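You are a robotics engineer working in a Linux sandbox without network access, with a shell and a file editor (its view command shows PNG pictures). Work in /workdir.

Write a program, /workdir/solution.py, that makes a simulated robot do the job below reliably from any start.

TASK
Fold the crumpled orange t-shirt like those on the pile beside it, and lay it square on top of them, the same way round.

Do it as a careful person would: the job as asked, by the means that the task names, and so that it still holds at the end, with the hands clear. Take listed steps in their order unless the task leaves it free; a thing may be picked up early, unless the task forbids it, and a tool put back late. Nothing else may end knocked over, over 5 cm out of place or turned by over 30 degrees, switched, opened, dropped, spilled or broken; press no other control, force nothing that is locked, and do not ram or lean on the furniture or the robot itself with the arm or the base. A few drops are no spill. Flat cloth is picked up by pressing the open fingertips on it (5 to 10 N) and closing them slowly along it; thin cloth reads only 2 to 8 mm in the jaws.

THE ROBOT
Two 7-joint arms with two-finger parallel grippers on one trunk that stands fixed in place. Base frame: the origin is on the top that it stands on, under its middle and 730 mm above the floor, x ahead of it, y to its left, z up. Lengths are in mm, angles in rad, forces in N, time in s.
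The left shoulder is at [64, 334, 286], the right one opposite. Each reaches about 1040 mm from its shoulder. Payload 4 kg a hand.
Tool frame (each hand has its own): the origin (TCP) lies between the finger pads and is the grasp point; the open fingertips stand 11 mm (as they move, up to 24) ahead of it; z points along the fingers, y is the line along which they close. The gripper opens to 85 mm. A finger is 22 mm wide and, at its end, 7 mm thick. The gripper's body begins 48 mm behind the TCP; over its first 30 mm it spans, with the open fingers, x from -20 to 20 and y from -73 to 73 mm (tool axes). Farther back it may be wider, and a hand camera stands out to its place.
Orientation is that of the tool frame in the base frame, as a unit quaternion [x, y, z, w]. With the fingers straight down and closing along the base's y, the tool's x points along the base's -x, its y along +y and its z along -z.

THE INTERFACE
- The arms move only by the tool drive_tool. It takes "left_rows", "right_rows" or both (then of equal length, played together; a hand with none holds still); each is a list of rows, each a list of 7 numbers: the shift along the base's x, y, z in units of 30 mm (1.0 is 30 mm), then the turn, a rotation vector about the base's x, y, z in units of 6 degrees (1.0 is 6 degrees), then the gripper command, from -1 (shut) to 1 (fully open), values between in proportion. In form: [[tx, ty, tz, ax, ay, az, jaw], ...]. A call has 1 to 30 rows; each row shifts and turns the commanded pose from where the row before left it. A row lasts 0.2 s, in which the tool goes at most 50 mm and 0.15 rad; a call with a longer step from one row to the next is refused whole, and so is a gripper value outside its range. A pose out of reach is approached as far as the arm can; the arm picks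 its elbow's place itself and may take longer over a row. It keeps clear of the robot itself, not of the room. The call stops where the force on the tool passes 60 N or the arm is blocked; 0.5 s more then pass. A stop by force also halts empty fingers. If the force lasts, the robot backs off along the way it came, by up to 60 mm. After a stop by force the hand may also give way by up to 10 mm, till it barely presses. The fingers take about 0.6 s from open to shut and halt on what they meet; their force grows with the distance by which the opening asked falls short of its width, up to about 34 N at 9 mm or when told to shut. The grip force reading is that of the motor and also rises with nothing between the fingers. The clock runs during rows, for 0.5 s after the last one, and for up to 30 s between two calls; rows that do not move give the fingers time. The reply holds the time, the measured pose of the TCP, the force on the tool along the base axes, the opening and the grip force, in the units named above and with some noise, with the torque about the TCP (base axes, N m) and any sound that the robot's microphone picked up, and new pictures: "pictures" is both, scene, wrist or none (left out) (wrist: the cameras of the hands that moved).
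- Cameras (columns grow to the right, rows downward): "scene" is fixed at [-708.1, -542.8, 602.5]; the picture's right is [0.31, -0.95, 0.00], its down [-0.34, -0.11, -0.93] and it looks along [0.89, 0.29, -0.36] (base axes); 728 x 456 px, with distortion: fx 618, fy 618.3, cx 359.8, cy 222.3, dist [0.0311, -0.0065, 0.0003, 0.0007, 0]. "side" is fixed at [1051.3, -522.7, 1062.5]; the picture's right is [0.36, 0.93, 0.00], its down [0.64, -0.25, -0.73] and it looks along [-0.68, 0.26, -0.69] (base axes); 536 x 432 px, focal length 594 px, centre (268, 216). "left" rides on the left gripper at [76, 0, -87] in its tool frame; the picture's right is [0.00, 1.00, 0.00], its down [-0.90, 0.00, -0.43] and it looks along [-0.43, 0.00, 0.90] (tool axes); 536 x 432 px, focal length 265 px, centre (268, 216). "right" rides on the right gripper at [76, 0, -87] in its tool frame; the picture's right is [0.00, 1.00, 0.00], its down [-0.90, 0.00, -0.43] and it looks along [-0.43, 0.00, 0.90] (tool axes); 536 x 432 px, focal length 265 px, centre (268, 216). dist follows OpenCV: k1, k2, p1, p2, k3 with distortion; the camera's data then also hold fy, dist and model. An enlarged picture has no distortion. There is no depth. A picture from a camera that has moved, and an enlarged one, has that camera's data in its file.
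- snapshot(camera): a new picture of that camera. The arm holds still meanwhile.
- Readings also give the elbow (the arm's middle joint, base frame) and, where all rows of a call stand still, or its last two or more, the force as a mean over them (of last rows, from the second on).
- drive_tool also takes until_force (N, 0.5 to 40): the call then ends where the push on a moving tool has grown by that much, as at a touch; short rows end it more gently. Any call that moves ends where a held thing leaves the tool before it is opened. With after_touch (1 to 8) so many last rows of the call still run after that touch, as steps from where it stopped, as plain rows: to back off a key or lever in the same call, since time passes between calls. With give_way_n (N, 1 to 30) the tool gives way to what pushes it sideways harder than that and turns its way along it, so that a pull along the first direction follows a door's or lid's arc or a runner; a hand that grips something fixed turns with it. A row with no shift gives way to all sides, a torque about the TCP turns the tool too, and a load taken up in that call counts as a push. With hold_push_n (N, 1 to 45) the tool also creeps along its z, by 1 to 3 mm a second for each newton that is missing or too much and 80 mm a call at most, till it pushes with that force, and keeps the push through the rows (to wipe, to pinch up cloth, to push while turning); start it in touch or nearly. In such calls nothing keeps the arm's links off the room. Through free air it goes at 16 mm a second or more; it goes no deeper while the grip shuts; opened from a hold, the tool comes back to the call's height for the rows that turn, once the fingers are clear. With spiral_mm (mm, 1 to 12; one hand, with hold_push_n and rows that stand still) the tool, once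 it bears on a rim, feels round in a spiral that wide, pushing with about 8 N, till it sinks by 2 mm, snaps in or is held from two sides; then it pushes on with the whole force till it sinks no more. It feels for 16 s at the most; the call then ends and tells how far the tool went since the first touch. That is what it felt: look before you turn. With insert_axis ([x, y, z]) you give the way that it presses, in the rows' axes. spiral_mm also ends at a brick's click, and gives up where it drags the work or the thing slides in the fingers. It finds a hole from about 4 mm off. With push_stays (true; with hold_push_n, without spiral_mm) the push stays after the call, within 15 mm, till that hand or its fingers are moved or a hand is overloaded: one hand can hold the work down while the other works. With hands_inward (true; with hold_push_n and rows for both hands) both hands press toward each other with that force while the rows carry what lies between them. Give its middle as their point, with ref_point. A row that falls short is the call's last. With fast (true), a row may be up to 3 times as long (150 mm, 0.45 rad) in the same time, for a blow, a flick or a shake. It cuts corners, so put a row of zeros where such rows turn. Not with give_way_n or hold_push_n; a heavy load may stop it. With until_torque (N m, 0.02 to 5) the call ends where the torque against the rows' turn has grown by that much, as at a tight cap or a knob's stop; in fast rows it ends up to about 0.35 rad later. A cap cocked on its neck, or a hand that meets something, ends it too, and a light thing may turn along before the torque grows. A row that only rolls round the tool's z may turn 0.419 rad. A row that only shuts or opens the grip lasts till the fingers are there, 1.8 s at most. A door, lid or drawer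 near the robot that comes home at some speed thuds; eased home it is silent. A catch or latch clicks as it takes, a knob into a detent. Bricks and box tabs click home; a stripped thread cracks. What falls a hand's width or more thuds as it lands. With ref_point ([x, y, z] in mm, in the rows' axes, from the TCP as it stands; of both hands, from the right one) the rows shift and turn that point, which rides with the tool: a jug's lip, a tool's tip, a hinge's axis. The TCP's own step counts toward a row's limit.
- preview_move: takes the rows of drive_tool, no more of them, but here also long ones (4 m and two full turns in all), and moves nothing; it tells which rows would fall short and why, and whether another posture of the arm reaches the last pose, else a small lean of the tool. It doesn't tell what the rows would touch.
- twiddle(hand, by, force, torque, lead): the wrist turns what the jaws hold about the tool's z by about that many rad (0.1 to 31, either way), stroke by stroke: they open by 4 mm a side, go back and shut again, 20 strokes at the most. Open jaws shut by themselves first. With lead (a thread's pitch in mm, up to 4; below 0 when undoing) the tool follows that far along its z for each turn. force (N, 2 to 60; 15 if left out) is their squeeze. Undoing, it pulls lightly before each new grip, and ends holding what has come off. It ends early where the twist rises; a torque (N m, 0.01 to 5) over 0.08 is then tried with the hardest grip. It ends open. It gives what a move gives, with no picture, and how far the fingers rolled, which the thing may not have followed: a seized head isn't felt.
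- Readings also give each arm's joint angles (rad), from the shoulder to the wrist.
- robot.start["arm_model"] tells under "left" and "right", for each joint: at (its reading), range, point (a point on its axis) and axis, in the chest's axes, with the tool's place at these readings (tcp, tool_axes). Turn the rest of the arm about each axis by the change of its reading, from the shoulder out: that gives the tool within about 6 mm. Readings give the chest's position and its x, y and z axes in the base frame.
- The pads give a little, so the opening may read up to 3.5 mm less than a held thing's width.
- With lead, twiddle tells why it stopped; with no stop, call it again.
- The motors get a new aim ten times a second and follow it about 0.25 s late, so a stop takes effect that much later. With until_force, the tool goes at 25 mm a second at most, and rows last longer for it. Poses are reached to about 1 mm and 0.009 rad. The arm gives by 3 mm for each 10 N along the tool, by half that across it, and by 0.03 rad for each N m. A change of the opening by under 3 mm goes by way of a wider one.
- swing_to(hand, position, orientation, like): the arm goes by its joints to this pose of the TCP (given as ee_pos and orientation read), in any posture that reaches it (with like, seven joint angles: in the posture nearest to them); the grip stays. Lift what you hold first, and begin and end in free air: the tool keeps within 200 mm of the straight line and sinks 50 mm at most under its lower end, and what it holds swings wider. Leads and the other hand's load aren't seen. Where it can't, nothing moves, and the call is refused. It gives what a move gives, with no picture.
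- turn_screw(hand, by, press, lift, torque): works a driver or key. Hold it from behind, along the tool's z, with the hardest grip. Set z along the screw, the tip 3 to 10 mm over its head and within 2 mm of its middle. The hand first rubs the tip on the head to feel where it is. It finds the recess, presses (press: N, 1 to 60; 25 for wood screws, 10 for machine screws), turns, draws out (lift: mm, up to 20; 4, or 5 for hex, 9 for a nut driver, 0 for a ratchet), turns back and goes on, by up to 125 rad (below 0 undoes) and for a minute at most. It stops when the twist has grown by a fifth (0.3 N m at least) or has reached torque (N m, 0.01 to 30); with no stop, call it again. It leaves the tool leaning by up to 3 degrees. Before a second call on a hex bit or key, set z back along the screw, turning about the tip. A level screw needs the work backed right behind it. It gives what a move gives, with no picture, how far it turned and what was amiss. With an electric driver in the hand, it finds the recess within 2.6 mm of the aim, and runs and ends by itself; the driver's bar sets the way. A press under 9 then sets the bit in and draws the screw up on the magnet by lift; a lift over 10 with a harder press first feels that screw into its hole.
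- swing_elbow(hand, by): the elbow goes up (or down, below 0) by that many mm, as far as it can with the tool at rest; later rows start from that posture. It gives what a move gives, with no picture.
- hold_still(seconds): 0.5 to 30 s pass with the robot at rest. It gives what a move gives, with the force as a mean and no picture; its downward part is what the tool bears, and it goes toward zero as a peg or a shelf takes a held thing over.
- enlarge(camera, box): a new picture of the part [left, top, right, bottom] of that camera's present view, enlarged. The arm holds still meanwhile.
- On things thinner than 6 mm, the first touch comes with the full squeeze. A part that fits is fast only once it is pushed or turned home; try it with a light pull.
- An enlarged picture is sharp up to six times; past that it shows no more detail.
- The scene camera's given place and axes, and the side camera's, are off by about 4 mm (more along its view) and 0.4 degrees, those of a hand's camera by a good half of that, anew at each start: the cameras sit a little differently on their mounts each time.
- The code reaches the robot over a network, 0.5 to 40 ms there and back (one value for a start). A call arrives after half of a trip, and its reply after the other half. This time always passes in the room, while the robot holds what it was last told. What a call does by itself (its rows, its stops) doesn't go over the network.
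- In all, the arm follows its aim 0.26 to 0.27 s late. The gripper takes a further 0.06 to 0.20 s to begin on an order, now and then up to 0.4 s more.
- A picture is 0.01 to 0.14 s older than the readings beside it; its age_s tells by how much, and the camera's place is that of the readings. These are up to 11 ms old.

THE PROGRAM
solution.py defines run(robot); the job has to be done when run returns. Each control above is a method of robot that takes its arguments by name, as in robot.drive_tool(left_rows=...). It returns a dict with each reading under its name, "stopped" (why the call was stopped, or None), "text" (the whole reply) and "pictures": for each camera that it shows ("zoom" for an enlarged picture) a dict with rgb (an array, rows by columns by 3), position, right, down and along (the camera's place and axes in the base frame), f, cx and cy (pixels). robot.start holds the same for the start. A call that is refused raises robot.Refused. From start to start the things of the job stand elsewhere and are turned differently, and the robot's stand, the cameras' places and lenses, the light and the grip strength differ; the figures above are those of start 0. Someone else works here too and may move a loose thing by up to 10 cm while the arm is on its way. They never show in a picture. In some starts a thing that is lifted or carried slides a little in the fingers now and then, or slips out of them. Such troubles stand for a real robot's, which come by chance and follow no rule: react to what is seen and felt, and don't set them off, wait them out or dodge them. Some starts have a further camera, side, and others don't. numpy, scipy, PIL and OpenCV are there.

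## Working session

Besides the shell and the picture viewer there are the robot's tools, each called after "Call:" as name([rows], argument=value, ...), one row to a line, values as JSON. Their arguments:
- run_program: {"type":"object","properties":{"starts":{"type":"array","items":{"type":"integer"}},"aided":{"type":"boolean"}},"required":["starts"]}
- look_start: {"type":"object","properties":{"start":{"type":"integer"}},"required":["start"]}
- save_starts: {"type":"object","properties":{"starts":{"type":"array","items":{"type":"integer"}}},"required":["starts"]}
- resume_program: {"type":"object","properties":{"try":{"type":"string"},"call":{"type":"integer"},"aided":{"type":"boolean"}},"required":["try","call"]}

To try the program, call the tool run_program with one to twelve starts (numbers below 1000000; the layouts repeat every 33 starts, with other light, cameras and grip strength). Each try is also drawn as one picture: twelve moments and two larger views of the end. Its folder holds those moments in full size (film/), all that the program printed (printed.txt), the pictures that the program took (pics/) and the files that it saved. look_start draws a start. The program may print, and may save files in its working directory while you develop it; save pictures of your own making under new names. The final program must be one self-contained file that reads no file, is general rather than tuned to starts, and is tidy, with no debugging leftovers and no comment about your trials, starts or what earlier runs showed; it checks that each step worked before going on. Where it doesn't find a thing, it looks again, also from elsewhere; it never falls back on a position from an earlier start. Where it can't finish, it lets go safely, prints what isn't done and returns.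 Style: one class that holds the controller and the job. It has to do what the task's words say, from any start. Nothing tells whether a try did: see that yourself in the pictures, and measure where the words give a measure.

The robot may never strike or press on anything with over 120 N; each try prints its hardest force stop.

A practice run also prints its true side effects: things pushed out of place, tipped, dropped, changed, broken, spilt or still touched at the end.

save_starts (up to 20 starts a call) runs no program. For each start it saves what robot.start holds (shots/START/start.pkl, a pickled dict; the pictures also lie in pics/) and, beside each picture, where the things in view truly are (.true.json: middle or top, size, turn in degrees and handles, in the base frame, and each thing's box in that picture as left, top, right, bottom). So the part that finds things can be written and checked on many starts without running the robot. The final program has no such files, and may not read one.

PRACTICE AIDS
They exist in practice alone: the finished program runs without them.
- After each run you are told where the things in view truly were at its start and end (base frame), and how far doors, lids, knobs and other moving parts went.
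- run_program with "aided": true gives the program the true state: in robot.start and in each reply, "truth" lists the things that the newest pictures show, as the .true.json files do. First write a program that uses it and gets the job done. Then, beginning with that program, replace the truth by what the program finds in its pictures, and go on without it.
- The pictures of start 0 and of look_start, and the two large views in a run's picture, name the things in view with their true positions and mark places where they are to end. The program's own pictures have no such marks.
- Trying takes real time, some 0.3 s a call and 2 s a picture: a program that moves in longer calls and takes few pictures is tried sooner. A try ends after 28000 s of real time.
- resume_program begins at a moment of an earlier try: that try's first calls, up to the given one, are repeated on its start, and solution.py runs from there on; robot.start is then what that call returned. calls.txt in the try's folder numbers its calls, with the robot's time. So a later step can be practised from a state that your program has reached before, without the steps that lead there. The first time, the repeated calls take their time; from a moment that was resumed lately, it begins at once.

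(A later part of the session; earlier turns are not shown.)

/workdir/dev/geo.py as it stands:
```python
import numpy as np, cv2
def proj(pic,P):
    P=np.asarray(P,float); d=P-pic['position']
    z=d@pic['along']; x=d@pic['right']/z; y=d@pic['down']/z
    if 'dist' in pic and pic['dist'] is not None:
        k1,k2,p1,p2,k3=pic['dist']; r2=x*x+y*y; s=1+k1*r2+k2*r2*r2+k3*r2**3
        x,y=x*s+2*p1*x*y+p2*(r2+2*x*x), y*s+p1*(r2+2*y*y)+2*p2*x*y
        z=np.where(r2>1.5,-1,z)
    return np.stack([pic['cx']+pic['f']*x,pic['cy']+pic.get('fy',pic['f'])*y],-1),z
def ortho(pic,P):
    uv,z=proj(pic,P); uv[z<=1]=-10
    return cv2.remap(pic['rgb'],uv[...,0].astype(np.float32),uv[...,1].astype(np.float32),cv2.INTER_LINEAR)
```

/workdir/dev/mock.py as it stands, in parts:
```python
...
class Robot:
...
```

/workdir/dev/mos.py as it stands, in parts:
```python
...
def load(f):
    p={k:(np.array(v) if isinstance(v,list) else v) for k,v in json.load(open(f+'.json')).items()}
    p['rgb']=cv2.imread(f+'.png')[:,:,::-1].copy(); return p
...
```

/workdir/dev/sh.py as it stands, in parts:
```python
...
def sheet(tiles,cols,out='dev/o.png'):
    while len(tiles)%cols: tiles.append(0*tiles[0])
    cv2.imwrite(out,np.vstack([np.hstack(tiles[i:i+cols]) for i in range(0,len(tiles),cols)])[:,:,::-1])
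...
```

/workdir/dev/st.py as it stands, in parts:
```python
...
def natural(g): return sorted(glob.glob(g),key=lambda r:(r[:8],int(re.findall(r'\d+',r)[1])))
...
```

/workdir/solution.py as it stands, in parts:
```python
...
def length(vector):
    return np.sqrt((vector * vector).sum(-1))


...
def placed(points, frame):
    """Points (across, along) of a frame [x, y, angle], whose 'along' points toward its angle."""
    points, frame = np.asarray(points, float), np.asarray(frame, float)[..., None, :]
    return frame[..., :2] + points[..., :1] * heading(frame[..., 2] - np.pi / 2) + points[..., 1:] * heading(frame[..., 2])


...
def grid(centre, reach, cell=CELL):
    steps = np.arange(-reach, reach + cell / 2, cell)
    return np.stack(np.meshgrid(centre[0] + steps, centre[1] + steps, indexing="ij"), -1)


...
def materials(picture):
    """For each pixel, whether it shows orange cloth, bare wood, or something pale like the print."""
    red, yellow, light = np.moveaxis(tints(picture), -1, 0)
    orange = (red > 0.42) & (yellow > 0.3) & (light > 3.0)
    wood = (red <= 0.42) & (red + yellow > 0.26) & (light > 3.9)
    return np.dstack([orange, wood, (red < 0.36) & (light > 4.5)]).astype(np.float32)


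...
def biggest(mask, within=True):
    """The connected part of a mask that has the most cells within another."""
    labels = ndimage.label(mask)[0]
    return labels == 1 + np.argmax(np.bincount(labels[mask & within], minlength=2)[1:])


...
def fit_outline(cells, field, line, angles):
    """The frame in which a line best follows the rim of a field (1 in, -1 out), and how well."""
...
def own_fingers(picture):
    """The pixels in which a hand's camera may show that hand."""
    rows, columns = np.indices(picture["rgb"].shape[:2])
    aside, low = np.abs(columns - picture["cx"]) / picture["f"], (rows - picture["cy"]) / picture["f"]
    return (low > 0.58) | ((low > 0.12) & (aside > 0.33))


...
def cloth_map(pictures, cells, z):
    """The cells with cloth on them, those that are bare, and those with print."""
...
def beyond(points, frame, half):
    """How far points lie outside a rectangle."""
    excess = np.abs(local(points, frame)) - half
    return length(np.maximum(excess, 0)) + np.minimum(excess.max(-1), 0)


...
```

```bash
cd /workdir; sed -n 150,329p src/a_geom.py
```

```text
    lean = np.clip(lean, -0.5, 0.5)[..., None]
    rise = PINCH_HEIGHT * (np.cos(lean) - 1) + 9 * np.abs(np.sin(lean))
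    return np.concatenate([pose[..., :2] - 10 * lean * ahead, pose[..., 2:3] + rise, pose[..., 3:4], lean * ahead], -1)


def pinch_poses(aims, top=0.0):
    """The same for one hand or both, each with its place and its yaw."""
    alone = {hand: pinch_pose(hand, *aim, top) for hand, aim in aims.items()}
    return {hand: pinch_pose(hand, *aim, top, alone.get(OTHER[hand])) for hand, aim in aims.items()}


def arm_shape(hand, pose):
    """The centres of the spheres that cover the arm, elbow up, and the slack in its joints (about mm)."""
    x, y, z = tool_axes(pose)
    tcp, shoulder = pose[..., :3], SHOULDER[hand]
    wrist = tcp - HAND_LENGTH * z
    out, turn = length(wrist[..., :2] - shoulder[:2]), azimuth(hand, wrist)
    span, upper, _ = elbow_angles(out, wrist[..., 2] - shoulder[2])
    elbow = shoulder + UPPER_ARM * np.concatenate([np.cos(upper)[..., None] * heading(turn), np.sin(upper)[..., None]], -1)
    fore = wrist - elbow
    bend = np.arccos(np.clip((fore * z).sum(-1) / length(fore), -1, 1))
    slack = [728 - span, np.minimum(1.5 * (span - 248), 130 * (2.08 - upper)), 300 * (2.02 - bend), out - 45,
             300 * (3.15 - np.abs(turn)), 150 * (2.95 - np.abs(pose[..., 3] - turn))]
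    centres = [(shoulder + 2 * elbow) / 3, elbow, elbow + fore / 3, wrist - fore / 3, wrist, tcp - 225 * z, tcp - 145 * z,
               tcp - 160 * z + 55 * x, tcp - 75 * z + 30 * y, tcp - 75 * z - 30 * y, tcp - 87 * z + 76 * x, tcp - 10 * z]
    return np.stack(centres, -2), np.stack(slack, -1)


def trunk_distance(points):
    nearest = np.inf
    for a, b, radius in TRUNK:
        offset, axis = points - a, np.subtract(b, a, dtype=float)
        along = np.clip(offset @ axis / (axis @ axis), 0, 1)
        nearest = np.minimum(nearest, length(offset - along[..., None] * axis) - radius)
    return nearest


def joined(parts):
    shape = np.broadcast_shapes(*(part.shape[:-1] for part in parts))
    return np.concatenate([np.broadcast_to(part, shape + part.shape[-1:]) for part in parts], -1)


def margins(poses):
    """How far (mm) one arm or both are from each joint limit, from the trunk and from each other."""
    found, spheres = [], []
    for hand, pose in poses.items():
        centres, slack = arm_shape(hand, pose)
        found += [slack, trunk_distance(centres) - ARM_RADII]
        spheres.append(centres)
    if len(spheres) == 2:
        found.append((length(spheres[0][..., None, :] - spheres[1][..., None, :, :]) - ARM_RADII).min(-1) - ARM_RADII)
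    return joined(found)


def clearance(poses):
    return margins(poses).min(-1)


def led(hand, points, start, end, share):
    """A path through the points whose yaw and lean pass from those of start to those of end."""
    lean = reach_lean(hand, points)
    lean += blend(start[4:] - reach_lean(hand, start[:3]), end[4:] - reach_lean(hand, end[:3]), share)
    return np.column_stack([points, blend(start[3], end[3], share), lean])


def swung(hand, start, end):
    """A first guess at a way: round the arm's column, and drawn in where it has to pass the mast."""
    base, ends, share = SHOULDER[hand][:2], np.array([start, end]), np.linspace(0, 1, 31)
    first, last = azimuth(hand, ends)
    turn, radius, z = blend(first, last, share), blend(*length(ends[:, :2] - base), share), blend(start[2], end[2], share)
    mast = -2.0 * np.sign(base[1])
    if (first - mast) * (last - mast) < 0:
        middle = np.clip((mast - first) / (last - first), 0.35, 0.65)
        turn = np.interp(share, [0, middle, 1], [first, mast, last])
        pull = np.interp(share, [0, middle - 0.12, middle + 0.12, 1], [0, 1, 1, 0])
        radius += pull * (185 - radius)
        z += pull * (np.clip(z, 330, 590) - z)
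    way = led(hand, np.column_stack([base + radius[:, None] * heading(turn), z]), start, end, share)
    way[:, 3] = turn + blend(start[3] - first, end[3] - last, share)
    return way


def eased(ways, modes, harm, orders):
    """Bend the hands' ways by smooth waves of these orders, in each of the modes, so that they come to least harm."""
    lines = np.array(list(ways.values()))
    waves = np.sin(np.pi * np.outer(orders, np.linspace(0, 1, lines.shape[1]))) / np.maximum(orders, 1)[:, None]
    stiffness, nudges = np.tile(1 + 0.1 * orders ** 2, len(modes)), np.concatenate([0 * modes[:1], modes])

    def bent(bends):
        return lines + ((bends.reshape(len(modes), -1) @ waves)[:, None, :, None] * modes).sum(0)

    def cost(bends):
        harms = 10 * harm(dict(zip(ways, np.moveaxis(bent(bends) + nudges, 1, 0))))
        return harms[0].sum() + stiffness @ bends ** 2, ((harms[1:] - harms[0]) @ waves.T).ravel() + 2 * stiffness * bends

    best = optimize.minimize(cost, 0 * stiffness, jac=True, method="L-BFGS-B", options={"maxfun": 45, "ftol": 2e-3})
    return dict(zip(ways, bent(best.x)))


def cheapest(costs):
    """The cheapest course through a stack of square grids, from the middle of the first and by one cell at a time."""
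    cells, course = grid((0, 0), len(costs[0]) // 2, 1).reshape(-1, 2), [np.zeros(2)]
    for index in range(len(costs) - 1, 0, -1):
        costs[index - 1] += ndimage.minimum_filter(costs[index], 3, mode="nearest")
    for cost in costs[1:]:
        course.append(cells[np.argmin(np.where(length(cells - course[-1]) < 1.5, cost.ravel(), np.inf))])
    return np.array(course)


def cleared(starts, ways, slack, floor=0.0):
    """The ways, bent so as to gain slack and, between their ends, to keep above floor; and their least margin."""
    def harm(tried):
        total = lack(slack({**starts, **tried}), 30)
        for hand, way in ways.items():
            climb = np.linspace(0, 2500, len(way))
            lowest = np.minimum(floor, np.minimum(way[0, 2] + climb, way[-1, 2] + climb[::-1]))
            total += 2 * np.maximum(lowest - tried[hand][..., 2], 0) ** 2
        return total

    ways = eased(ways, np.eye(6 * len(ways)).reshape(-1, len(ways), 1, 6) * NUDGE, harm, np.arange(1, 8))
    return ways, clearance({**starts, **ways}).min()


def vantage(hand, target, z=385.0, ahead=130.0):
    """A pose from which the hand's camera looks down on a place, so far ahead of the picture's middle."""
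    turn, far, height = azimuth(hand, target), length(target - SHOULDER[hand][:2]), z + 110
    radius = np.clip(far - ahead - 30, 195 + 0.41 * far, 680)
    return outlook(hand, turn, radius, CAMERA_PITCH + np.arctan2(far - radius - 45, height) - np.arctan2(ahead, height), z)


def handier(point):
    """The hand that looks at a place with more ease; neither likes to reach past the mast."""
    def trouble(hand):
        way = swung(hand, outlook(hand, 0.0, 450.0, 0.3, 500.0), vantage(hand, point))
        return abs(length(point - SHOULDER[hand][:2]) - 480) + 10 * max(20 - clearance({hand: way}).min(), 0)

    return min(HANDS, key=trouble)


def outlook(hand, turn, radius, lean, z):
    """A pose so far from the arm's column, from which its camera looks out along turn."""
    return np.array([*SHOULDER[hand][:2] + radius * heading(turn), z, turn, *lean * heading(turn)])


def bar_keys(frame, holds, steps, sag):
    """Keys [x, y, z, angle, span, tilt] for a bar between two holds, from steps (to its right, up, tilt to its left)."""
    first, second = placed(holds, frame)
    angle = bearing(second - first)
    return [[*(first + second) / 2 + aside * heading(angle - np.pi / 2), z, angle, length(second - first) - sag, tilt]
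            for aside, z, tilt in steps]


def bar_ways(starts, transit, keys, turns=None):
    """The ways of two hands that carry a bar through the keys of the transit and then the others.

    Each hand keeps its turn to the bar, or takes the one given on the way to the first key.
    """
    first, second = starts.values()
    keys = np.array([[*(first + second)[:3] / 2, bearing(second - first), length((second - first)[:2]), 0], *transit, *keys])
    keys[:, 3] = np.unwrap(keys[::-1, 3])[::-1]
    marks = np.interp(np.arange(TRANSIT + 1 + LEG * (len(keys) - len(transit) - 1)),
                      [0, TRANSIT, TRANSIT + 10 * LEG], [0, len(transit), len(transit) + 10])
    bar = np.column_stack([np.interp(marks, np.arange(len(keys)), part) for part in keys.T])
    share, ways = np.minimum(marks, 1), {}
    for (hand, start), side in zip(starts.items(), (-0.5, 0.5)):
        points = bar[:, :3] + side * np.column_stack([bar[:, 4:5] * heading(bar[:, 3]), (1 - share) * (second - first)[2]])
        ways[hand] = led(hand, points, start, posed(hand, points[-1, :2], points[-1, 2]), share)
        ways[hand][:, 4:] += bar[:, 5:] * heading(bar[:, 3] + np.pi / 2)
        turn = start[3] - bar[0, 3]
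        ways[hand][:, 3] = bar[:, 3] + blend(turn, turns[hand] if turns else turn, share)
    return ways


def abreast(ways):
    """The ways of a carry, moved so that the fingertips, from which the cloth hangs, keep in line however the hands lean."""
    first, second = ways.values()
    across = heading(bearing(second - first) + np.pi / 2)
    skew = ((tool_axes(second)[2] - tool_axes(first)[2])[:, :2] * across).sum(-1) * np.minimum(np.arange(len(first)) / TRANSIT, 1)
    shift = np.pad(FINGERTIP / 2 * skew[:, None] * across, ((0, 0), (0, 4)))
    return dict(zip(ways, (first + shift, second - shift)))
```

```bash
cd /workdir; cat src/b_sight.py; cat src/c_motion.py
```

```text
# Places on the flat shirt are (across, along), along toward the collar, from the middle of the folded packet.
PACKET = np.array([107.0, 122.0])
OUTLINE = PACKET * [(1, -1), (1, 1), (-1, 1), (-1, -1), (1, -1)]
WORDS, FOLD = np.array([0.0, -79.0]), -134.0
SHOULDERS = np.array([(225, 20), (150, 69), (56, 114), (28, 102), (0, 98), (-28, 102), (-56, 114), (-150, 69), (-225, 20)], float)
SLEEVE = np.array([(171, -140), (172, -92), (216, -103), (270, -9), (150, 69)], float)
HALVED = np.vstack([[(170, -130), (215, -40)], SHOULDERS[1:-1], [(-215, -40), (-170, -130)]])
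# The pairs of holds: a corner of the hem and the far sleeve's tip; both shoulders; both ends of a side's fold.
DIAGONAL_HOLDS = np.array([(140.0, -345.0), (-256.0, -16.0)])
SHOULDER_HOLDS = np.array([(140.0, 57.0), (-140.0, 57.0)])
SIDE_HOLDS = np.array([(106.0, -108.0), (106.0, 75.0)])
# The steps of a pair of hands that lays the cloth down: so far to the right of where its holds are to end,
# so high, and with the fingers tilted so far to the left. Going to and fro folds the hanging end under.
DIAGONAL_STEPS = np.array([(372, 400, 0), (65, 98, 0)], float)
HALVING_STEPS = np.array([(140, 452, 0), (-40, 385, 0), (-202, 191, 0), (-10, 85, 0), (-10, 33, 0)], float)
SIDE_STEPS = np.array([(-46, 410, 0), (-239, 199, 0), (-126, 122, 0.6), (-61, 50, 0.6), (-1, 36, 0.6)])
# The ground that a shirt covers when one hand trails it, and that hand's way: to hand a corner over, or to put it down.
TRAIL = np.array([(0, -10), (70, 50), (80, 300), (0, 380), (-80, 300), (-70, 50)], float)
TRAIL_START, TRAIL_END, TRAIL_TWIST = (0.0, 0.0, 615.0), (0.0, 370.0, 310.0), 2.35
REST_START, REST_END = (0.0, -40.0, 440.0), (0.0, 370.0, 100.0)
CELL, TURNS = 2.5, np.arange(-np.pi, np.pi, 0.13)
LIES_OPEN, LIES_FLAT, MOST_STEPS, MOST_FAILURES = 0.66, 0.74, 30, 6


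def side_holds(side, holds=SIDE_HOLDS):
    return holds[::side] * (side, 1)


def moments(hands, holds, steps, turn=0.0):
    """For each step, each hand's place in the shirt's frame (across, along, z), its turn and its tilt."""
    angle = bearing(holds[1] - holds[0])
    left = heading(angle + np.pi / 2)
    return [{hand: (*hold - aside * left, z, angle - np.pi / 2 + turn + flip, tilt * left)
             for hand, hold, flip in zip(hands, holds, (np.pi, 0))} for aside, z, tilt in steps]


def grid(centre, reach, cell=CELL):
    steps = np.arange(-reach, reach + cell / 2, cell)
    return np.stack(np.meshgrid(centre[0] + steps, centre[1] + steps, indexing="ij"), -1)


def sample(field, cells, points):
    """The values of a field over a grid at any points; zero outside the grid."""
    index = (points - cells[0, 0]) / (cells[1, 0, 0] - cells[0, 0, 0])
    return ndimage.map_coordinates(np.asarray(field, np.float32), np.moveaxis(index, -1, 0), order=1)


def project(picture, points):
    """The pixels at which a picture shows these points; far off for points behind the camera."""
    seen = (points - np.asarray(picture["position"])) @ np.array([picture["right"], picture["down"], picture["along"]]).T
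    pixels = seen[..., :2] / np.maximum(seen[..., 2:], 1e-3) * picture["f"] + [picture["cx"], picture["cy"]]
    return np.clip(pixels, -1e4, 1e4).astype(np.float32)


def overhead(picture, image, cells, z):
    """An image of a picture's size, drawn on a level grid at height z."""
    return cv2.remap(image, project(picture, np.dstack([cells, np.full(cells.shape[:2], z)])), None, cv2.INTER_LINEAR)


def tints(picture):
    """For each pixel: log red over green, log green over blue, and log green."""
    logs = np.log(cv2.GaussianBlur(np.asarray(picture["rgb"], np.float32), (0, 0), 0.7) + 2)
    return np.dstack([logs[..., 0] - logs[..., 1], logs[..., 1] - logs[..., 2], logs[..., 1]])


def materials(picture):
    """For each pixel, whether it shows orange cloth, bare wood, or something pale like the print."""
    red, yellow, light = np.moveaxis(tints(picture), -1, 0)
    orange = (red > 0.42) & (yellow > 0.3) & (light > 3.0)
    wood = (red <= 0.42) & (red + yellow > 0.26) & (light > 3.9)
    return np.dstack([orange, wood, (red < 0.36) & (light > 4.5)]).astype(np.float32)


def hidden(picture, centres, radii):
    """The pixels that these spheres cover."""
    mask = np.zeros(picture["rgb"].shape[:2], np.uint8)
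    for centre, radius in zip(centres, radii):
        sight = centre - picture["position"]
        if sight @ picture["along"] > radius:
            rim = np.linalg.svd(sight[None])[2][1:]
            ring = centre + radius * heading(np.linspace(0, 2 * np.pi, 14)) @ rim
            cv2.fillConvexPoly(mask, project(picture, ring).astype(np.int32), 1)
    return mask > 0


def biggest(mask, within=True):
    """The connected part of a mask that has the most cells within another."""
    labels = ndimage.label(mask)[0]
    return labels == 1 + np.argmax(np.bincount(labels[mask & within], minlength=2)[1:])


def rim_points(line, spacing=8.0):
    """Points along a line that runs anticlockwise round a shape, and the outward normal at each."""
    points, normals = [], []
    for a, b in zip(line, line[1:]):
        count = max(1, round(length(b - a) / spacing))
        points.append(blend(a, b, (np.arange(count) + 0.5) / count))
        normals.append(np.tile(heading(bearing(b - a) - np.pi / 2), (count, 1)))
    return np.vstack(points), np.vstack(normals)


def fit_outline(cells, field, line, angles):
    """The frame in which a line best follows the rim of a field (1 in, -1 out), and how well."""
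    points, normals = rim_points(line)
    middle, cell = points.mean(0), cells[1, 0, 0] - cells[0, 0, 0]
    field = np.asarray(field, np.float32)

    def probes(gap):
        return np.vstack([points - gap * normals, points + gap * normals]) - middle

    signs = np.repeat([0.5, -0.5], len(points)) / len(points)
    rough = cv2.GaussianBlur(field, (0, 0), 7 / cell)[::2, ::2]
    half, tries = int(length(probes(11)).max() / cell / 2) + 2, []
    padded = np.pad(rough, half)
    for angle in angles:
        stamp = np.zeros((2 * half + 1, 2 * half + 1), np.float32)
        np.add.at(stamp, tuple(np.round(placed(probes(11), (0, 0, angle)) / cell / 2 + half).astype(int).T), signs)
        _, score, _, (column, row) = cv2.minMaxLoc(cv2.matchTemplate(padded, stamp, cv2.TM_CCORR))
        tries.append((score, *cells[2 * row, 2 * column], angle))
    fine, pairs = cv2.GaussianBlur(field, (0, 0), 3.5 / cell), probes(7)
    first = np.array(max(tries)[1:])
    best = optimize.minimize(lambda guess: -signs @ sample(fine, cells, placed(pairs, guess)), first,
                             method="Nelder-Mead", options={"initial_simplex": first + np.eye(4, 3) * [5, 5, 0.04], "xatol": 0.01})
    known = sample(np.abs(field), cells, placed(pairs, best.x)).mean()
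    return np.array([*placed([-middle], best.x)[0], wrap(best.x[2])]), -best.fun / max(known, 0.75)


def flat_sleeve(cells, field, side):
    """A list that holds the side and the frame of this side's sleeve if it lies flat, and else nothing."""
    frame, score = fit_outline(cells, field, side_holds(side, SLEEVE), TURNS)
    return [(side, frame)] if score > LIES_FLAT else []


def find_print(cells, printed):
    """The shirt's frame by its print, a ring round a dot above a line of words, and how well that shows."""
    radius = length(grid((0, 0), 40))
    rings = ((radius < 11) | (np.abs(radius - 27) < 5)).astype(np.float32)
    rings -= rings.mean()
    match = cv2.filter2D(printed.astype(np.float32), -1, rings) / (rings * rings).sum()
    emblem = cells[match >= 0.9 * match.max()].mean(0)
    words = cells[printed & (np.abs(length(cells - emblem) - 72) < 32)]
    if len(words) < 30:
        return np.array([*emblem, 0]), 0.0
    along = np.linalg.svd(words - words.mean(0), full_matrices=False)[2][1]
    angle = bearing(along * np.sign(along @ (emblem - words.mean(0))))
    return np.array([*placed([-WORDS], (*words.mean(0), angle))[0], angle]), match.max()


def crossing(eyes, points):
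    """Where the lines from the eyes through the points come closest."""
    rays = (points - eyes) / length(points - eyes)[:, None]
    across = np.eye(3) - rays[:, :, None] * rays[:, None]
    return np.linalg.solve(across.sum(0), (across @ eyes[..., None]).sum(0))[:, 0]


def extent(points, across):
    """The least and the greatest 'along' of the points in a narrow band."""
    along = points[np.abs(points[:, 0] - across) < 8, 1]
    return along.min(initial=0), along.max(initial=0)


def is_halved(cells, field, frame):
    """Whether the cloth, in the frame of its print, reaches from a straight fold below the words to the collar."""
    probes = list(itertools.product((-75, 0, 75), (FOLD - 32, FOLD + 32, 67, 157)))
    return (sample(field, cells, placed(probes, frame)) * np.tile((-1, 1, 1, -1), 3)).min() > -0.5


def tip_hold(points, tip, inset):
    """A place just inside a tip of the cloth, and the direction in which that tip points."""
    outward = bearing(heading(bearing(tip - points.mean(0))) + heading(bearing(tip - points[length(points - tip) < 45].mean(0))))
    return tip - inset * heading(outward), outward


def own_fingers(picture):
    """The pixels in which a hand's camera may show that hand."""
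    rows, columns = np.indices(picture["rgb"].shape[:2])
    aside, low = np.abs(columns - picture["cx"]) / picture["f"], (rows - picture["cy"]) / picture["f"]
    return (low > 0.58) | ((low > 0.12) & (aside > 0.33))


def layers(picture, cells, z):
    """Which cells of a level grid at height z show cloth, wood and something pale."""
    return np.moveaxis(overhead(picture, picture["materials"], cells, z) > 0.5, -1, 0)


def cloth_map(pictures, cells, z):
    """The cells with cloth on them, those that are bare, and those with print."""
    orange, wood, pale = np.stack([layers(picture, cells, z) for picture in pictures], 1)
    cloth = ndimage.binary_opening(orange.any(0) & ~wood.any(0))
    holes = ndimage.binary_fill_holes(ndimage.binary_closing(cloth, iterations=2))
    printed = ndimage.binary_erosion(holes, iterations=3) & (pale & ~orange).any(0)
    return holes, wood.any(0) & ~holes, printed


def table_map(pictures, cells, things=False, breadth=20.0):
    """The table: the hull of the even, bright wood that reaches out so broadly from under the robot and round the things on it."""
    under = (np.abs(cells[..., 0] - 70) < 80) & (np.abs(cells[..., 1]) < 280)
    votes, things = np.zeros(under.shape), depth_inside(things | under, 5.0) > -30
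    for picture in pictures:
        wood, light = layers(picture, cells, 0)[1], overhead(picture, picture["light"], cells, 0)
        sure = wood & (under | ndimage.binary_erosion(votes > 0, iterations=8))
        if sure.sum() > 150:
            bright = light > np.median(light[sure]) - 0.45
            even = ndimage.morphological_gradient(light, 3) < 0.13
            top = ndimage.binary_opening(wood & even & bright, iterations=2)
            top &= biggest(top | things, sure)
            votes += ndimage.binary_dilation(top, iterations=2) - 1.5 * (wood & ~bright)
    wood = ndimage.binary_opening(votes > 0, iterations=2)
    broad = biggest(depth_inside(wood | things, 5.0) > breadth / 2)
    seen = np.argwhere(wood & (depth_inside(broad, 5.0) > -0.75 * breadth) | under)
    return cv2.fillConvexPoly(np.zeros(under.shape, np.uint8), cv2.convexHull(seen[:, ::-1].astype(np.int32)), 1) > 0


def depth_inside(mask, cell):
    return cell * (ndimage.distance_transform_edt(mask) - ndimage.distance_transform_edt(~mask))


def covering(polygon, spacing=45.0):
    """Points round a polygon and all over it."""
    inner = grid(polygon.mean(0), 400, spacing).reshape(-1, 2)
    within = [cv2.pointPolygonTest(polygon.astype(np.float32), tuple(point), True) > spacing / 2 for point in inner]
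    return np.vstack([polygon, rim_points(np.vstack([polygon, polygon[:1]]), 1.5 * spacing)[0], inner[within]])


def beyond(points, frame, half):
    """How far points lie outside a rectangle."""
    excess = np.abs(local(points, frame)) - half
    return length(np.maximum(excess, 0)) + np.minimum(excess.max(-1), 0)


class ShirtFolder:
    """Each step raises a RuntimeError where it does not go as planned; the job then goes on from a new look."""

    def __init__(self, robot):
        self.robot, self.reply = robot, dict(robot.start)
        self.pose, self.jaw, self.rows = {}, {}, {}
        self.take_bearings()
        self.area, self.table = grid((300, 0), 900, 5.0), None
        self.pile, self.pile_top = None, 60.0
        self.shirt, self.corner, self.known, self.halved = None, None, None, None
        self.state, self.lays, self.failures = "loose", 0, 0
        self.pictures, self.openings, self.halvings = [], {}, {}

    # ---- moving ----

    def call(self, name, **arguments):
        reply = getattr(self.robot, name)(**arguments)
        self.reply.update(reply)
        return reply

    def measured(self, hand):
        point = np.array(self.reply[hand + "_ee_pos"], float)
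        turn = Rotation.from_quat(self.reply[hand + "_orientation"])
        z = turn.apply([0, 0, 1])
        lean = np.arccos(np.clip(-z[2], -1, 1)) * heading(bearing(z))
        x = (Rotation.from_rotvec([-lean[1], lean[0], 0]) * turn).apply([1, 0, 0])
        outward = azimuth(hand, point - HAND_LENGTH * z)
        return np.array([*point, outward + wrap(bearing(x) - outward), *lean])

    def take_bearings(self):
        """Drop the queued rows, and go on from where the hands and the fingers really are."""
        for hand in HANDS:
            width = min(float(self.reply[hand + "_width"]), 85.0)
            self.pose[hand], self.jaw[hand], self.rows[hand] = self.measured(hand), width * (width > 12), []

    def queue(self, ways, pace=48.0, ramp=1):
        """Add rows that follow the ways at up to pace mm a row, easing in and out over ramp rows."""
        turn = 0.14 if pace < 50 else 0.25
        effort = 1e-6
        for hand, way in ways.items():
            outward = azimuth(hand, way[:, :3] - HAND_LENGTH * tool_axes(way)[2])
            way[1:, 3] = np.clip(way[:, 3], outward - 2.9, outward + 2.9)[1:]
            turns = rotation(way)
            effort = np.maximum.reduce([effort + np.zeros(len(way) - 1), length(np.diff(way[:, :3], axis=0)) / pace,
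                                        (turns[1:] * turns[:-1].inv()).magnitude() / turn, np.abs(np.diff(outward)) / 0.25])
        spent = np.concatenate([[0], np.cumsum(effort)])
        for count in itertools.count(1):
            rank = np.arange(1, count + 1)
            speeds = np.minimum(1, np.minimum(rank, rank[::-1]) / (ramp + 1))
            if speeds.sum() >= spent[-1]:
                break
        for mark in np.cumsum(speeds) * spent[-1] / speeds.sum():
            self.step({hand: np.array([np.interp(mark, spent, part) for part in way.T]) for hand, way in ways.items()})

    def step(self, poses=None):
        """Add one row that ends at these poses; the other hands stand still."""
        for hand in HANDS:
            before, after = self.pose[hand], (poses or {}).get(hand, self.pose[hand])
            turn = (rotation(after) * rotation(before).inv()).as_rotvec(degrees=True)
            self.rows[hand].append([*map(float, (after - before)[:3] / 30), *map(float, turn / 6), self.jaw[hand] / 42.5 - 1])
            self.pose[hand] = after

    def send(self, hands=HANDS, **options):
        """Play these hands' queued rows, and make sure that they got there."""
        rows, self.rows = self.rows, {hand: [] for hand in HANDS}
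        count, short, pushed = len(rows["left"]), False, "hold_push_n" in options
        for part in np.array_split(np.arange(count), 1 + count // 21) if count else ():
            batch = {hand + "_rows": [rows[hand][index] for index in part] for hand in hands}
            steps = np.concatenate(list(batch.values()))
            fast = length(steps[:, :3]).max() > 1.65 or length(steps[:, 3:6]).max() > 1.42
            reply = self.call("drive_tool", **batch, **(options if part[-1] == count - 1 else {}), **({"fast": True} if fast else {}))
            if reply["stopped"]:
                raise RuntimeError(reply["stopped"])
            short = "out of reach" in reply["text"]
            if short:
                break
        if not pushed and max(length(self.measured(hand)[:3] - self.pose[hand][:3]) for hand in HANDS) > 25:
            raise RuntimeError("an arm fell short of its aim")
        if short or pushed:
            self.pose.update({hand: self.measured(hand) for hand in hands})

    def travel(self, goals, pace=90.0, ramp=1):
        """Queue a way round the robot's own parts; where both hands cannot go at once, they take turns."""
        ends, turns = {**self.pose, **goals}, ORDERS if len(goals) == 2 else ()
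        options = [[goals], *([{first: ends[first]}, {second: ends[second]}] for first, second in turns),
                   *([{second: self.aside(second)}, {first: ends[first]}, {second: ends[second]}] for first, second in turns)]
        spare, legs, enough = -np.inf, [], min(20, clearance(self.pose) - 5, clearance(ends) - 5)
        for option in options:
            poses, tried = self.pose, []
            for leg in option:
                ways = {hand: swung(hand, poses[hand], end) for hand, end in leg.items()}
                tried.append(cleared(poses, ways, self.slack, self.pile_top + 70))
                poses = {**poses, **leg}
            spare, legs = max((spare, legs), (min(least for _, least in tried), [ways for ways, _ in tried]), key=lambda plan: plan[0])
            if spare >= enough:
                break
        if spare < min(-20, clearance(self.pose) - 10):
            raise RuntimeError("there is no free way for the arms")
        for ways in legs:
            self.queue(ways, pace, ramp)

    def shift(self, hands, offset, pace=48.0):
        self.queue({hand: np.array([self.pose[hand], self.pose[hand] + [*offset, 0, 0, 0]]) for hand in hands}, pace, 0)

    def follow(self, hand, points, yaw, pace=48.0, ramp=1):
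        """Queue a way along points, on which the hand turns to this yaw."""
        points = np.vstack([self.pose[hand][:3], points])
        points = ndimage.zoom(points, (24 / len(points), 1), order=1)
        way = led(hand, points, self.pose[hand], posed(hand, points[-1, :2], points[-1, 2], yaw), np.linspace(0, 1, len(points)))
        self.queue(cleared(self.pose, {hand: way}, self.slack)[0], pace, ramp)

    def swing(self, hand, pose):
        """Go by the joints to a pose, and arrive with the elbow up; where that is refused, stay."""
        wrist, side = pose[:3] - HAND_LENGTH * tool_axes(pose)[2], -np.sign(SHOULDER[hand][1])
        _, upper, fore = elbow_angles(length(wrist[:2] - SHOULDER[hand][:2]), wrist[2] - SHOULDER[hand][2])
        turn = azimuth(hand, wrist)
        like = [side * turn, np.pi / 2 - upper, 0, upper - fore, 0, fore + np.pi / 2 - length(pose[4:]), side * (pose[3] - turn)]
        with contextlib.suppress(self.robot.Refused):
            self.call("swing_to", hand=hand, position=pose[:3].tolist(), orientation=rotation(pose).as_quat().tolist(),
                      like=[float(angle) for angle in like])
            self.pose[hand] = self.measured(hand)

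    def straighten(self):
        """Bring elbows that have wandered back up, since the ways are planned for that posture."""
        for hand in HANDS:
            pose = self.pose[hand]
            if self.jaw[hand] and pose[2] > 250 and abs(self.reply[hand + "_joint angles"][2]) > 0.7:
                self.swing(hand, pose)
            if length(arm_shape(hand, pose)[0][1] - self.reply[hand + "_elbow"]) > 100:
                with contextlib.suppress(self.robot.Refused):
                    self.call("swing_elbow", hand=hand, by=300)

    @staticmethod
    def aside(hand):
        return outlook(hand, 0.25 * np.sign(SHOULDER[hand][1]), 450.0, 0.3, 520.0)
```

```bash
cd /workdir; cat dev/chain.py; echo ------; cat dev/hv.py; echo -----; cat dev/end.py; echo; ls runs/031_start222 runs/031_start222/pics | head -30; nproc
```

```text
"""chain.py RUN: every wrist view from high above with open fingers, drawn from overhead."""
import sys,glob,re,json; sys.path.insert(0,'dev')
import numpy as np,cv2,importlib.util
from st import sheet
from mos import load,ortho
import mock
spec=importlib.util.spec_from_file_location('S','/workdir/solution.py'); S=importlib.util.module_from_spec(spec); spec.loader.exec_module(S)
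run=sys.argv[1]; tiles=[]; sc=2.6; r=mock.Robot(int(re.findall(r'\d+',run)[1])%33,S,None)
x0,y0=600,380; px=lambda q:tuple(int(v) for v in ((y0-q[1])/sc,(x0-q[0])/sc))
groups={}
for f in sorted(glob.glob(run+'/pics/*.png')):
    if 'left' in f[-10:] or 'right' in f[-10:]: groups.setdefault(f.split('/')[-1].split('_')[0],[]).append(f)
last=None
for k in sorted(groups,key=int)[5:]:
    ps=[load(f[:-4]) for f in groups[k]]; z=[p['position'][2] for p in ps]
    if max(z)>600 and 400<min(z)<560:
        p=ps[int(np.argmin(z))]; X,Y=np.meshgrid(np.arange(x0,-60,-sc),np.arange(y0,-440,-sc),indexing='ij')
        last=np.ascontiguousarray(ortho(p,np.dstack([X,Y,0*X+6])).astype(np.uint8)); cv2.putText(last,k,(4,16),0,.55,(0,255,0),1); tiles.append(last); n=0
    elif last is not None and n==0:
        n=1
        for p in ps:
            if p['position'][2]<260:
                R=np.array([p['right'],p['down'],p['along']]); T=np.array([(0,1,0),(-.9,0,-.43),(-.43,0,.9)]); tcp=np.array(p['position'])-R.T@T@np.array([76,0,-87.])
                cv2.circle(last,px(tcp),6,(255,0,255),2)
sheet(tiles,6)
------
"""hv.py RUNGLOB: the halved shirt in its print's frame."""
import sys,glob,re; sys.path.insert(0,'dev')
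import numpy as np,cv2,importlib.util
from st import natural,sheet
from mos import load,ortho
spec=importlib.util.spec_from_file_location('S','/workdir/solution.py'); S=importlib.util.module_from_spec(spec); spec.loader.exec_module(S)
import mock
tiles=[]; sc=1.7
for run in [r for g in sys.argv[1].split(',') for r in natural('runs/'+g)]:
    n=int(re.findall(r'\d+',run)[1]); r=mock.Robot(n%33,S,None)
    fs=sorted(f for f in glob.glob(run+'/pics/*.png') if 'left' in f[-10:] or 'right' in f[-10:])[-8:-6]
    best=None
    for f in fs:
        p=load(f[:-4]); p['materials']=S.materials(p)*~S.own_fingers(p)[...,None]
        e=np.array(p['position']); a=np.array(p['along']); c=(e-a*e[2]/a[2])[:2]
        cells=S.grid(c,420); cloth,bare,printed=S.cloth_map([p],cells,6.)
        off=S.beyond(cells,np.array([*r.pile,r.pile_yaw]),S.PACKET)>40
        fr,m=S.find_print(cells,printed&off)
        if best is None or m>best[0]: best=m,fr,p,cells,S.biggest(cloth&off)
    m,fr,p,cells,cloth=best; q=S.local(cells[cloth],fr)
    print(run[4:],n%33,round(float(m),2),fr.round(2),[np.round(S.extent(q,x)).astype(int).tolist() for x in (-130,-60,0,60,130)])
    B,A=np.meshgrid(np.arange(190,-190,-sc),np.arange(-270,270,sc),indexing='ij'); W=S.placed(np.stack([A,B],-1),fr)
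    a=np.ascontiguousarray(ortho(p,np.dstack([W,0*A+6])).astype(np.uint8))
    cv2.rectangle(a,(int((270-107)/sc),int((190-112)/sc)),(int((270+107)/sc),int((190+134)/sc)),(0,255,255),1)
    cv2.putText(a,'%s (%d)'%(run[14:],n%33),(4,16),0,.55,(0,255,0),1); tiles.append(a)
sheet(tiles,5 if len(tiles)>12 else 4)
-----
"""end.py RUNGLOB: the last wrist view from above, turned into the true pile's frame (collar up), with the pile's outline."""
import sys,glob,re; sys.path.insert(0,'dev')
import numpy as np,cv2,importlib.util
from st import natural,sheet
from mos import load,ortho
import mock
spec=importlib.util.spec_from_file_location('S','/workdir/solution.py'); S=importlib.util.module_from_spec(spec); spec.loader.exec_module(S)
tiles=[]; sc=1.15; R=180
for run in [r for g in sys.argv[1].split(',') for r in natural('runs/'+g)]:
    n=int(re.findall(r'\d+',run)[1]); r=mock.Robot(n%33,S,None); frame=np.array([*r.pile,r.pile_yaw+np.pi])
    fs=sorted(f for f in glob.glob(run+'/pics/*.png') if 'left' in f[-10:] or 'right' in f[-10:])[-2:]
    ps=[load(f[:-4]) for f in fs]; p=min(ps,key=lambda p:np.linalg.norm(np.array(p['position'])[:2]-r.pile))
    B,A=np.meshgrid(np.arange(R,-R,-sc),np.arange(-R,R,sc),indexing='ij'); W=S.placed(np.stack([A,B],-1),frame)
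    a=np.ascontiguousarray(ortho(p,np.dstack([W,0*A+78])).astype(np.uint8))
    cv2.rectangle(a,(int((R-107)/sc),int((R-122)/sc)),(int((R+107)/sc),int((R+122)/sc)),(0,255,255),1)
    cv2.putText(a,'%s (%d)'%(run[14:],n%33),(4,16),0,.55,(0,255,0),1); tiles.append(a)
sheet(tiles,4)

runs/031_start222:
calls.txt
film
film.png
pics
printed.txt
solution.py

runs/031_start222/pics:
000_left.json
000_left.png
000_right.json
000_right.png
000_scene.json
000_scene.png
000_side.json
000_side.png
005_left.json
005_left.png
005_right.json
005_right.png
006_left.json
006_left.png
006_right.json
006_right.png
010_left.json
010_left.png
010_right.json
010_right.png
011_left.json
2
```

```bash
cd /workdir; cat > dev/fc.py <<'EOF'
"""fc.py RUNGLOB: the face test at every look from above."""
import sys,glob,re; sys.path.insert(0,'dev')
import numpy as np,cv2,importlib.util
from scipy import ndimage
from st import natural,sheet
from mos import load,ortho
spec=importlib.util.spec_from_file_location('S','/workdir/solution.py'); S=importlib.util.module_from_spec(spec); spec.loader.exec_module(S)
import mock
tiles=[]; sc=2.0
for run in [r for g in sys.argv[1].split(',') for r in natural('runs/'+g)]:
    n=int(re.findall(r'\d+',run)[1]); r=mock.Robot(n%33,S,None); pile=np.array([*r.pile,r.pile_yaw])
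    groups={}
    for f in sorted(glob.glob(run+'/pics/*.png')):
        if 'left' in f[-10:] or 'right' in f[-10:]: groups.setdefault(f.split('/')[-1].split('_')[0],[]).append(f)
    out=[]
    for k in sorted(groups,key=int)[5:]:
        ps=[load(f[:-4]) for f in groups[k]]; z=[p['position'][2] for p in ps]
        if not (max(z)>600 and 440<min(z)<560): continue
        p=ps[int(np.argmin(z))]; p['materials']=S.materials(p)*~S.own_fingers(p)[...,None]
        e=np.array(p['position']); a=np.array(p['along']); c=(e-a*e[2]/a[2])[:2]
        cells=S.grid(c,420); cloth,bare,printed=S.cloth_map([p],cells,6.)
        for h in np.linspace(6,60,3): cloth&=S.beyond(cells+(e[:2]-cells)*(h-6)/(e[2]-6),pile,S.PACKET)>14
        cloth=S.biggest(cloth); field=cloth*1.0-bare
        if cloth.sum()<1500: continue
        printed&=ndimage.binary_dilation(cloth,iterations=8)
        fr,score=S.fit_outline(cells,field,S.SHOULDERS,S.TURNS)
        cnt=int((S.length(cells[printed]-fr[:2])<130).sum())
        if score>0.62:
            out.append((k,round(float(score),2),cnt))
            if cnt<120:
                B,A=np.meshgrid(np.arange(200,-330,-sc),np.arange(-290,290,sc),indexing='ij'); W=S.placed(np.stack([A,B],-1),fr)
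                t=np.ascontiguousarray(ortho(p,np.dstack([W,0*A+6])).astype(np.uint8)); cv2.putText(t,'%s/%s %.2f %d'%(run[14:],k,score,cnt),(4,16),0,.55,(0,255,0),1); tiles.append(t)
    print(run[5:],out,flush=True)
sheet(tiles[:30],6)
EOF
time python3 dev/fc.py '030_*,031_*'
```

```text
030_start206 [('032', 0.72, 449)]
030_start207 [('034', 0.88, 500)]
030_start208 [('032', 0.86, 511)]
030_start209 [('033', 0.89, 541)]
030_start210 [('033', 0.84, 332)]
030_start211 [('030', 0.89, 401)]
030_start212 [('032', 0.9, 464)]
030_start213 [('028', 0.92, 428)]
030_start214 [('034', 0.86, 527)]
030_start215 [('037', 0.87, 483)]
030_start216 [('033', 0.86, 285), ('049', 0.62, 510)]
030_start370 [('043', 0.88, 420)]
031_start217 [('029', 0.89, 493)]
031_start218 [('030', 0.91, 442)]
031_start219 [('033', 0.87, 348)]
031_start220 [('032', 0.86, 348)]
031_start221 [('033', 0.78, 266)]
031_start222 [('035', 0.69, 304), ('117', 0.68, 0), ('134', 0.82, 28), ('236', 0.64, 0)]
031_start223 [('033', 0.89, 457)]
031_start224 [('033', 0.86, 513)]
031_start225 [('031', 0.86, 277)]
031_start232 [('035', 0.86, 298)]
031_start234 [('031', 0.89, 321)]
031_start403 [('043', 0.83, 264)]
real	0m17.163s
user	0m16.526s
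sys	0m0.317s
```

View /workdir/dev/o.png

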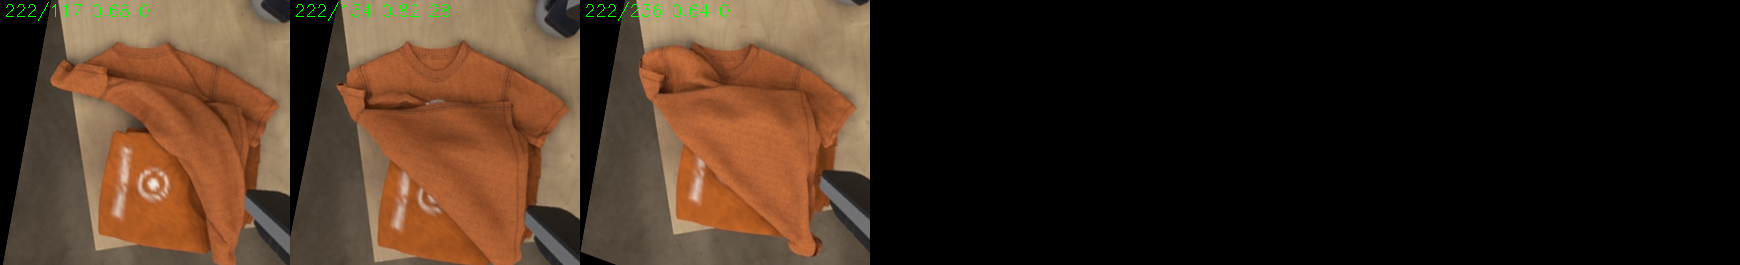

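```bash
cd /workdir; cp dev/o.png dev/o1.png; python3 dev/chain.py runs/031_start222; cp dev/o.png dev/o2.png; cp dev/o1.png dev/o.png
```

```text
(no output)
```

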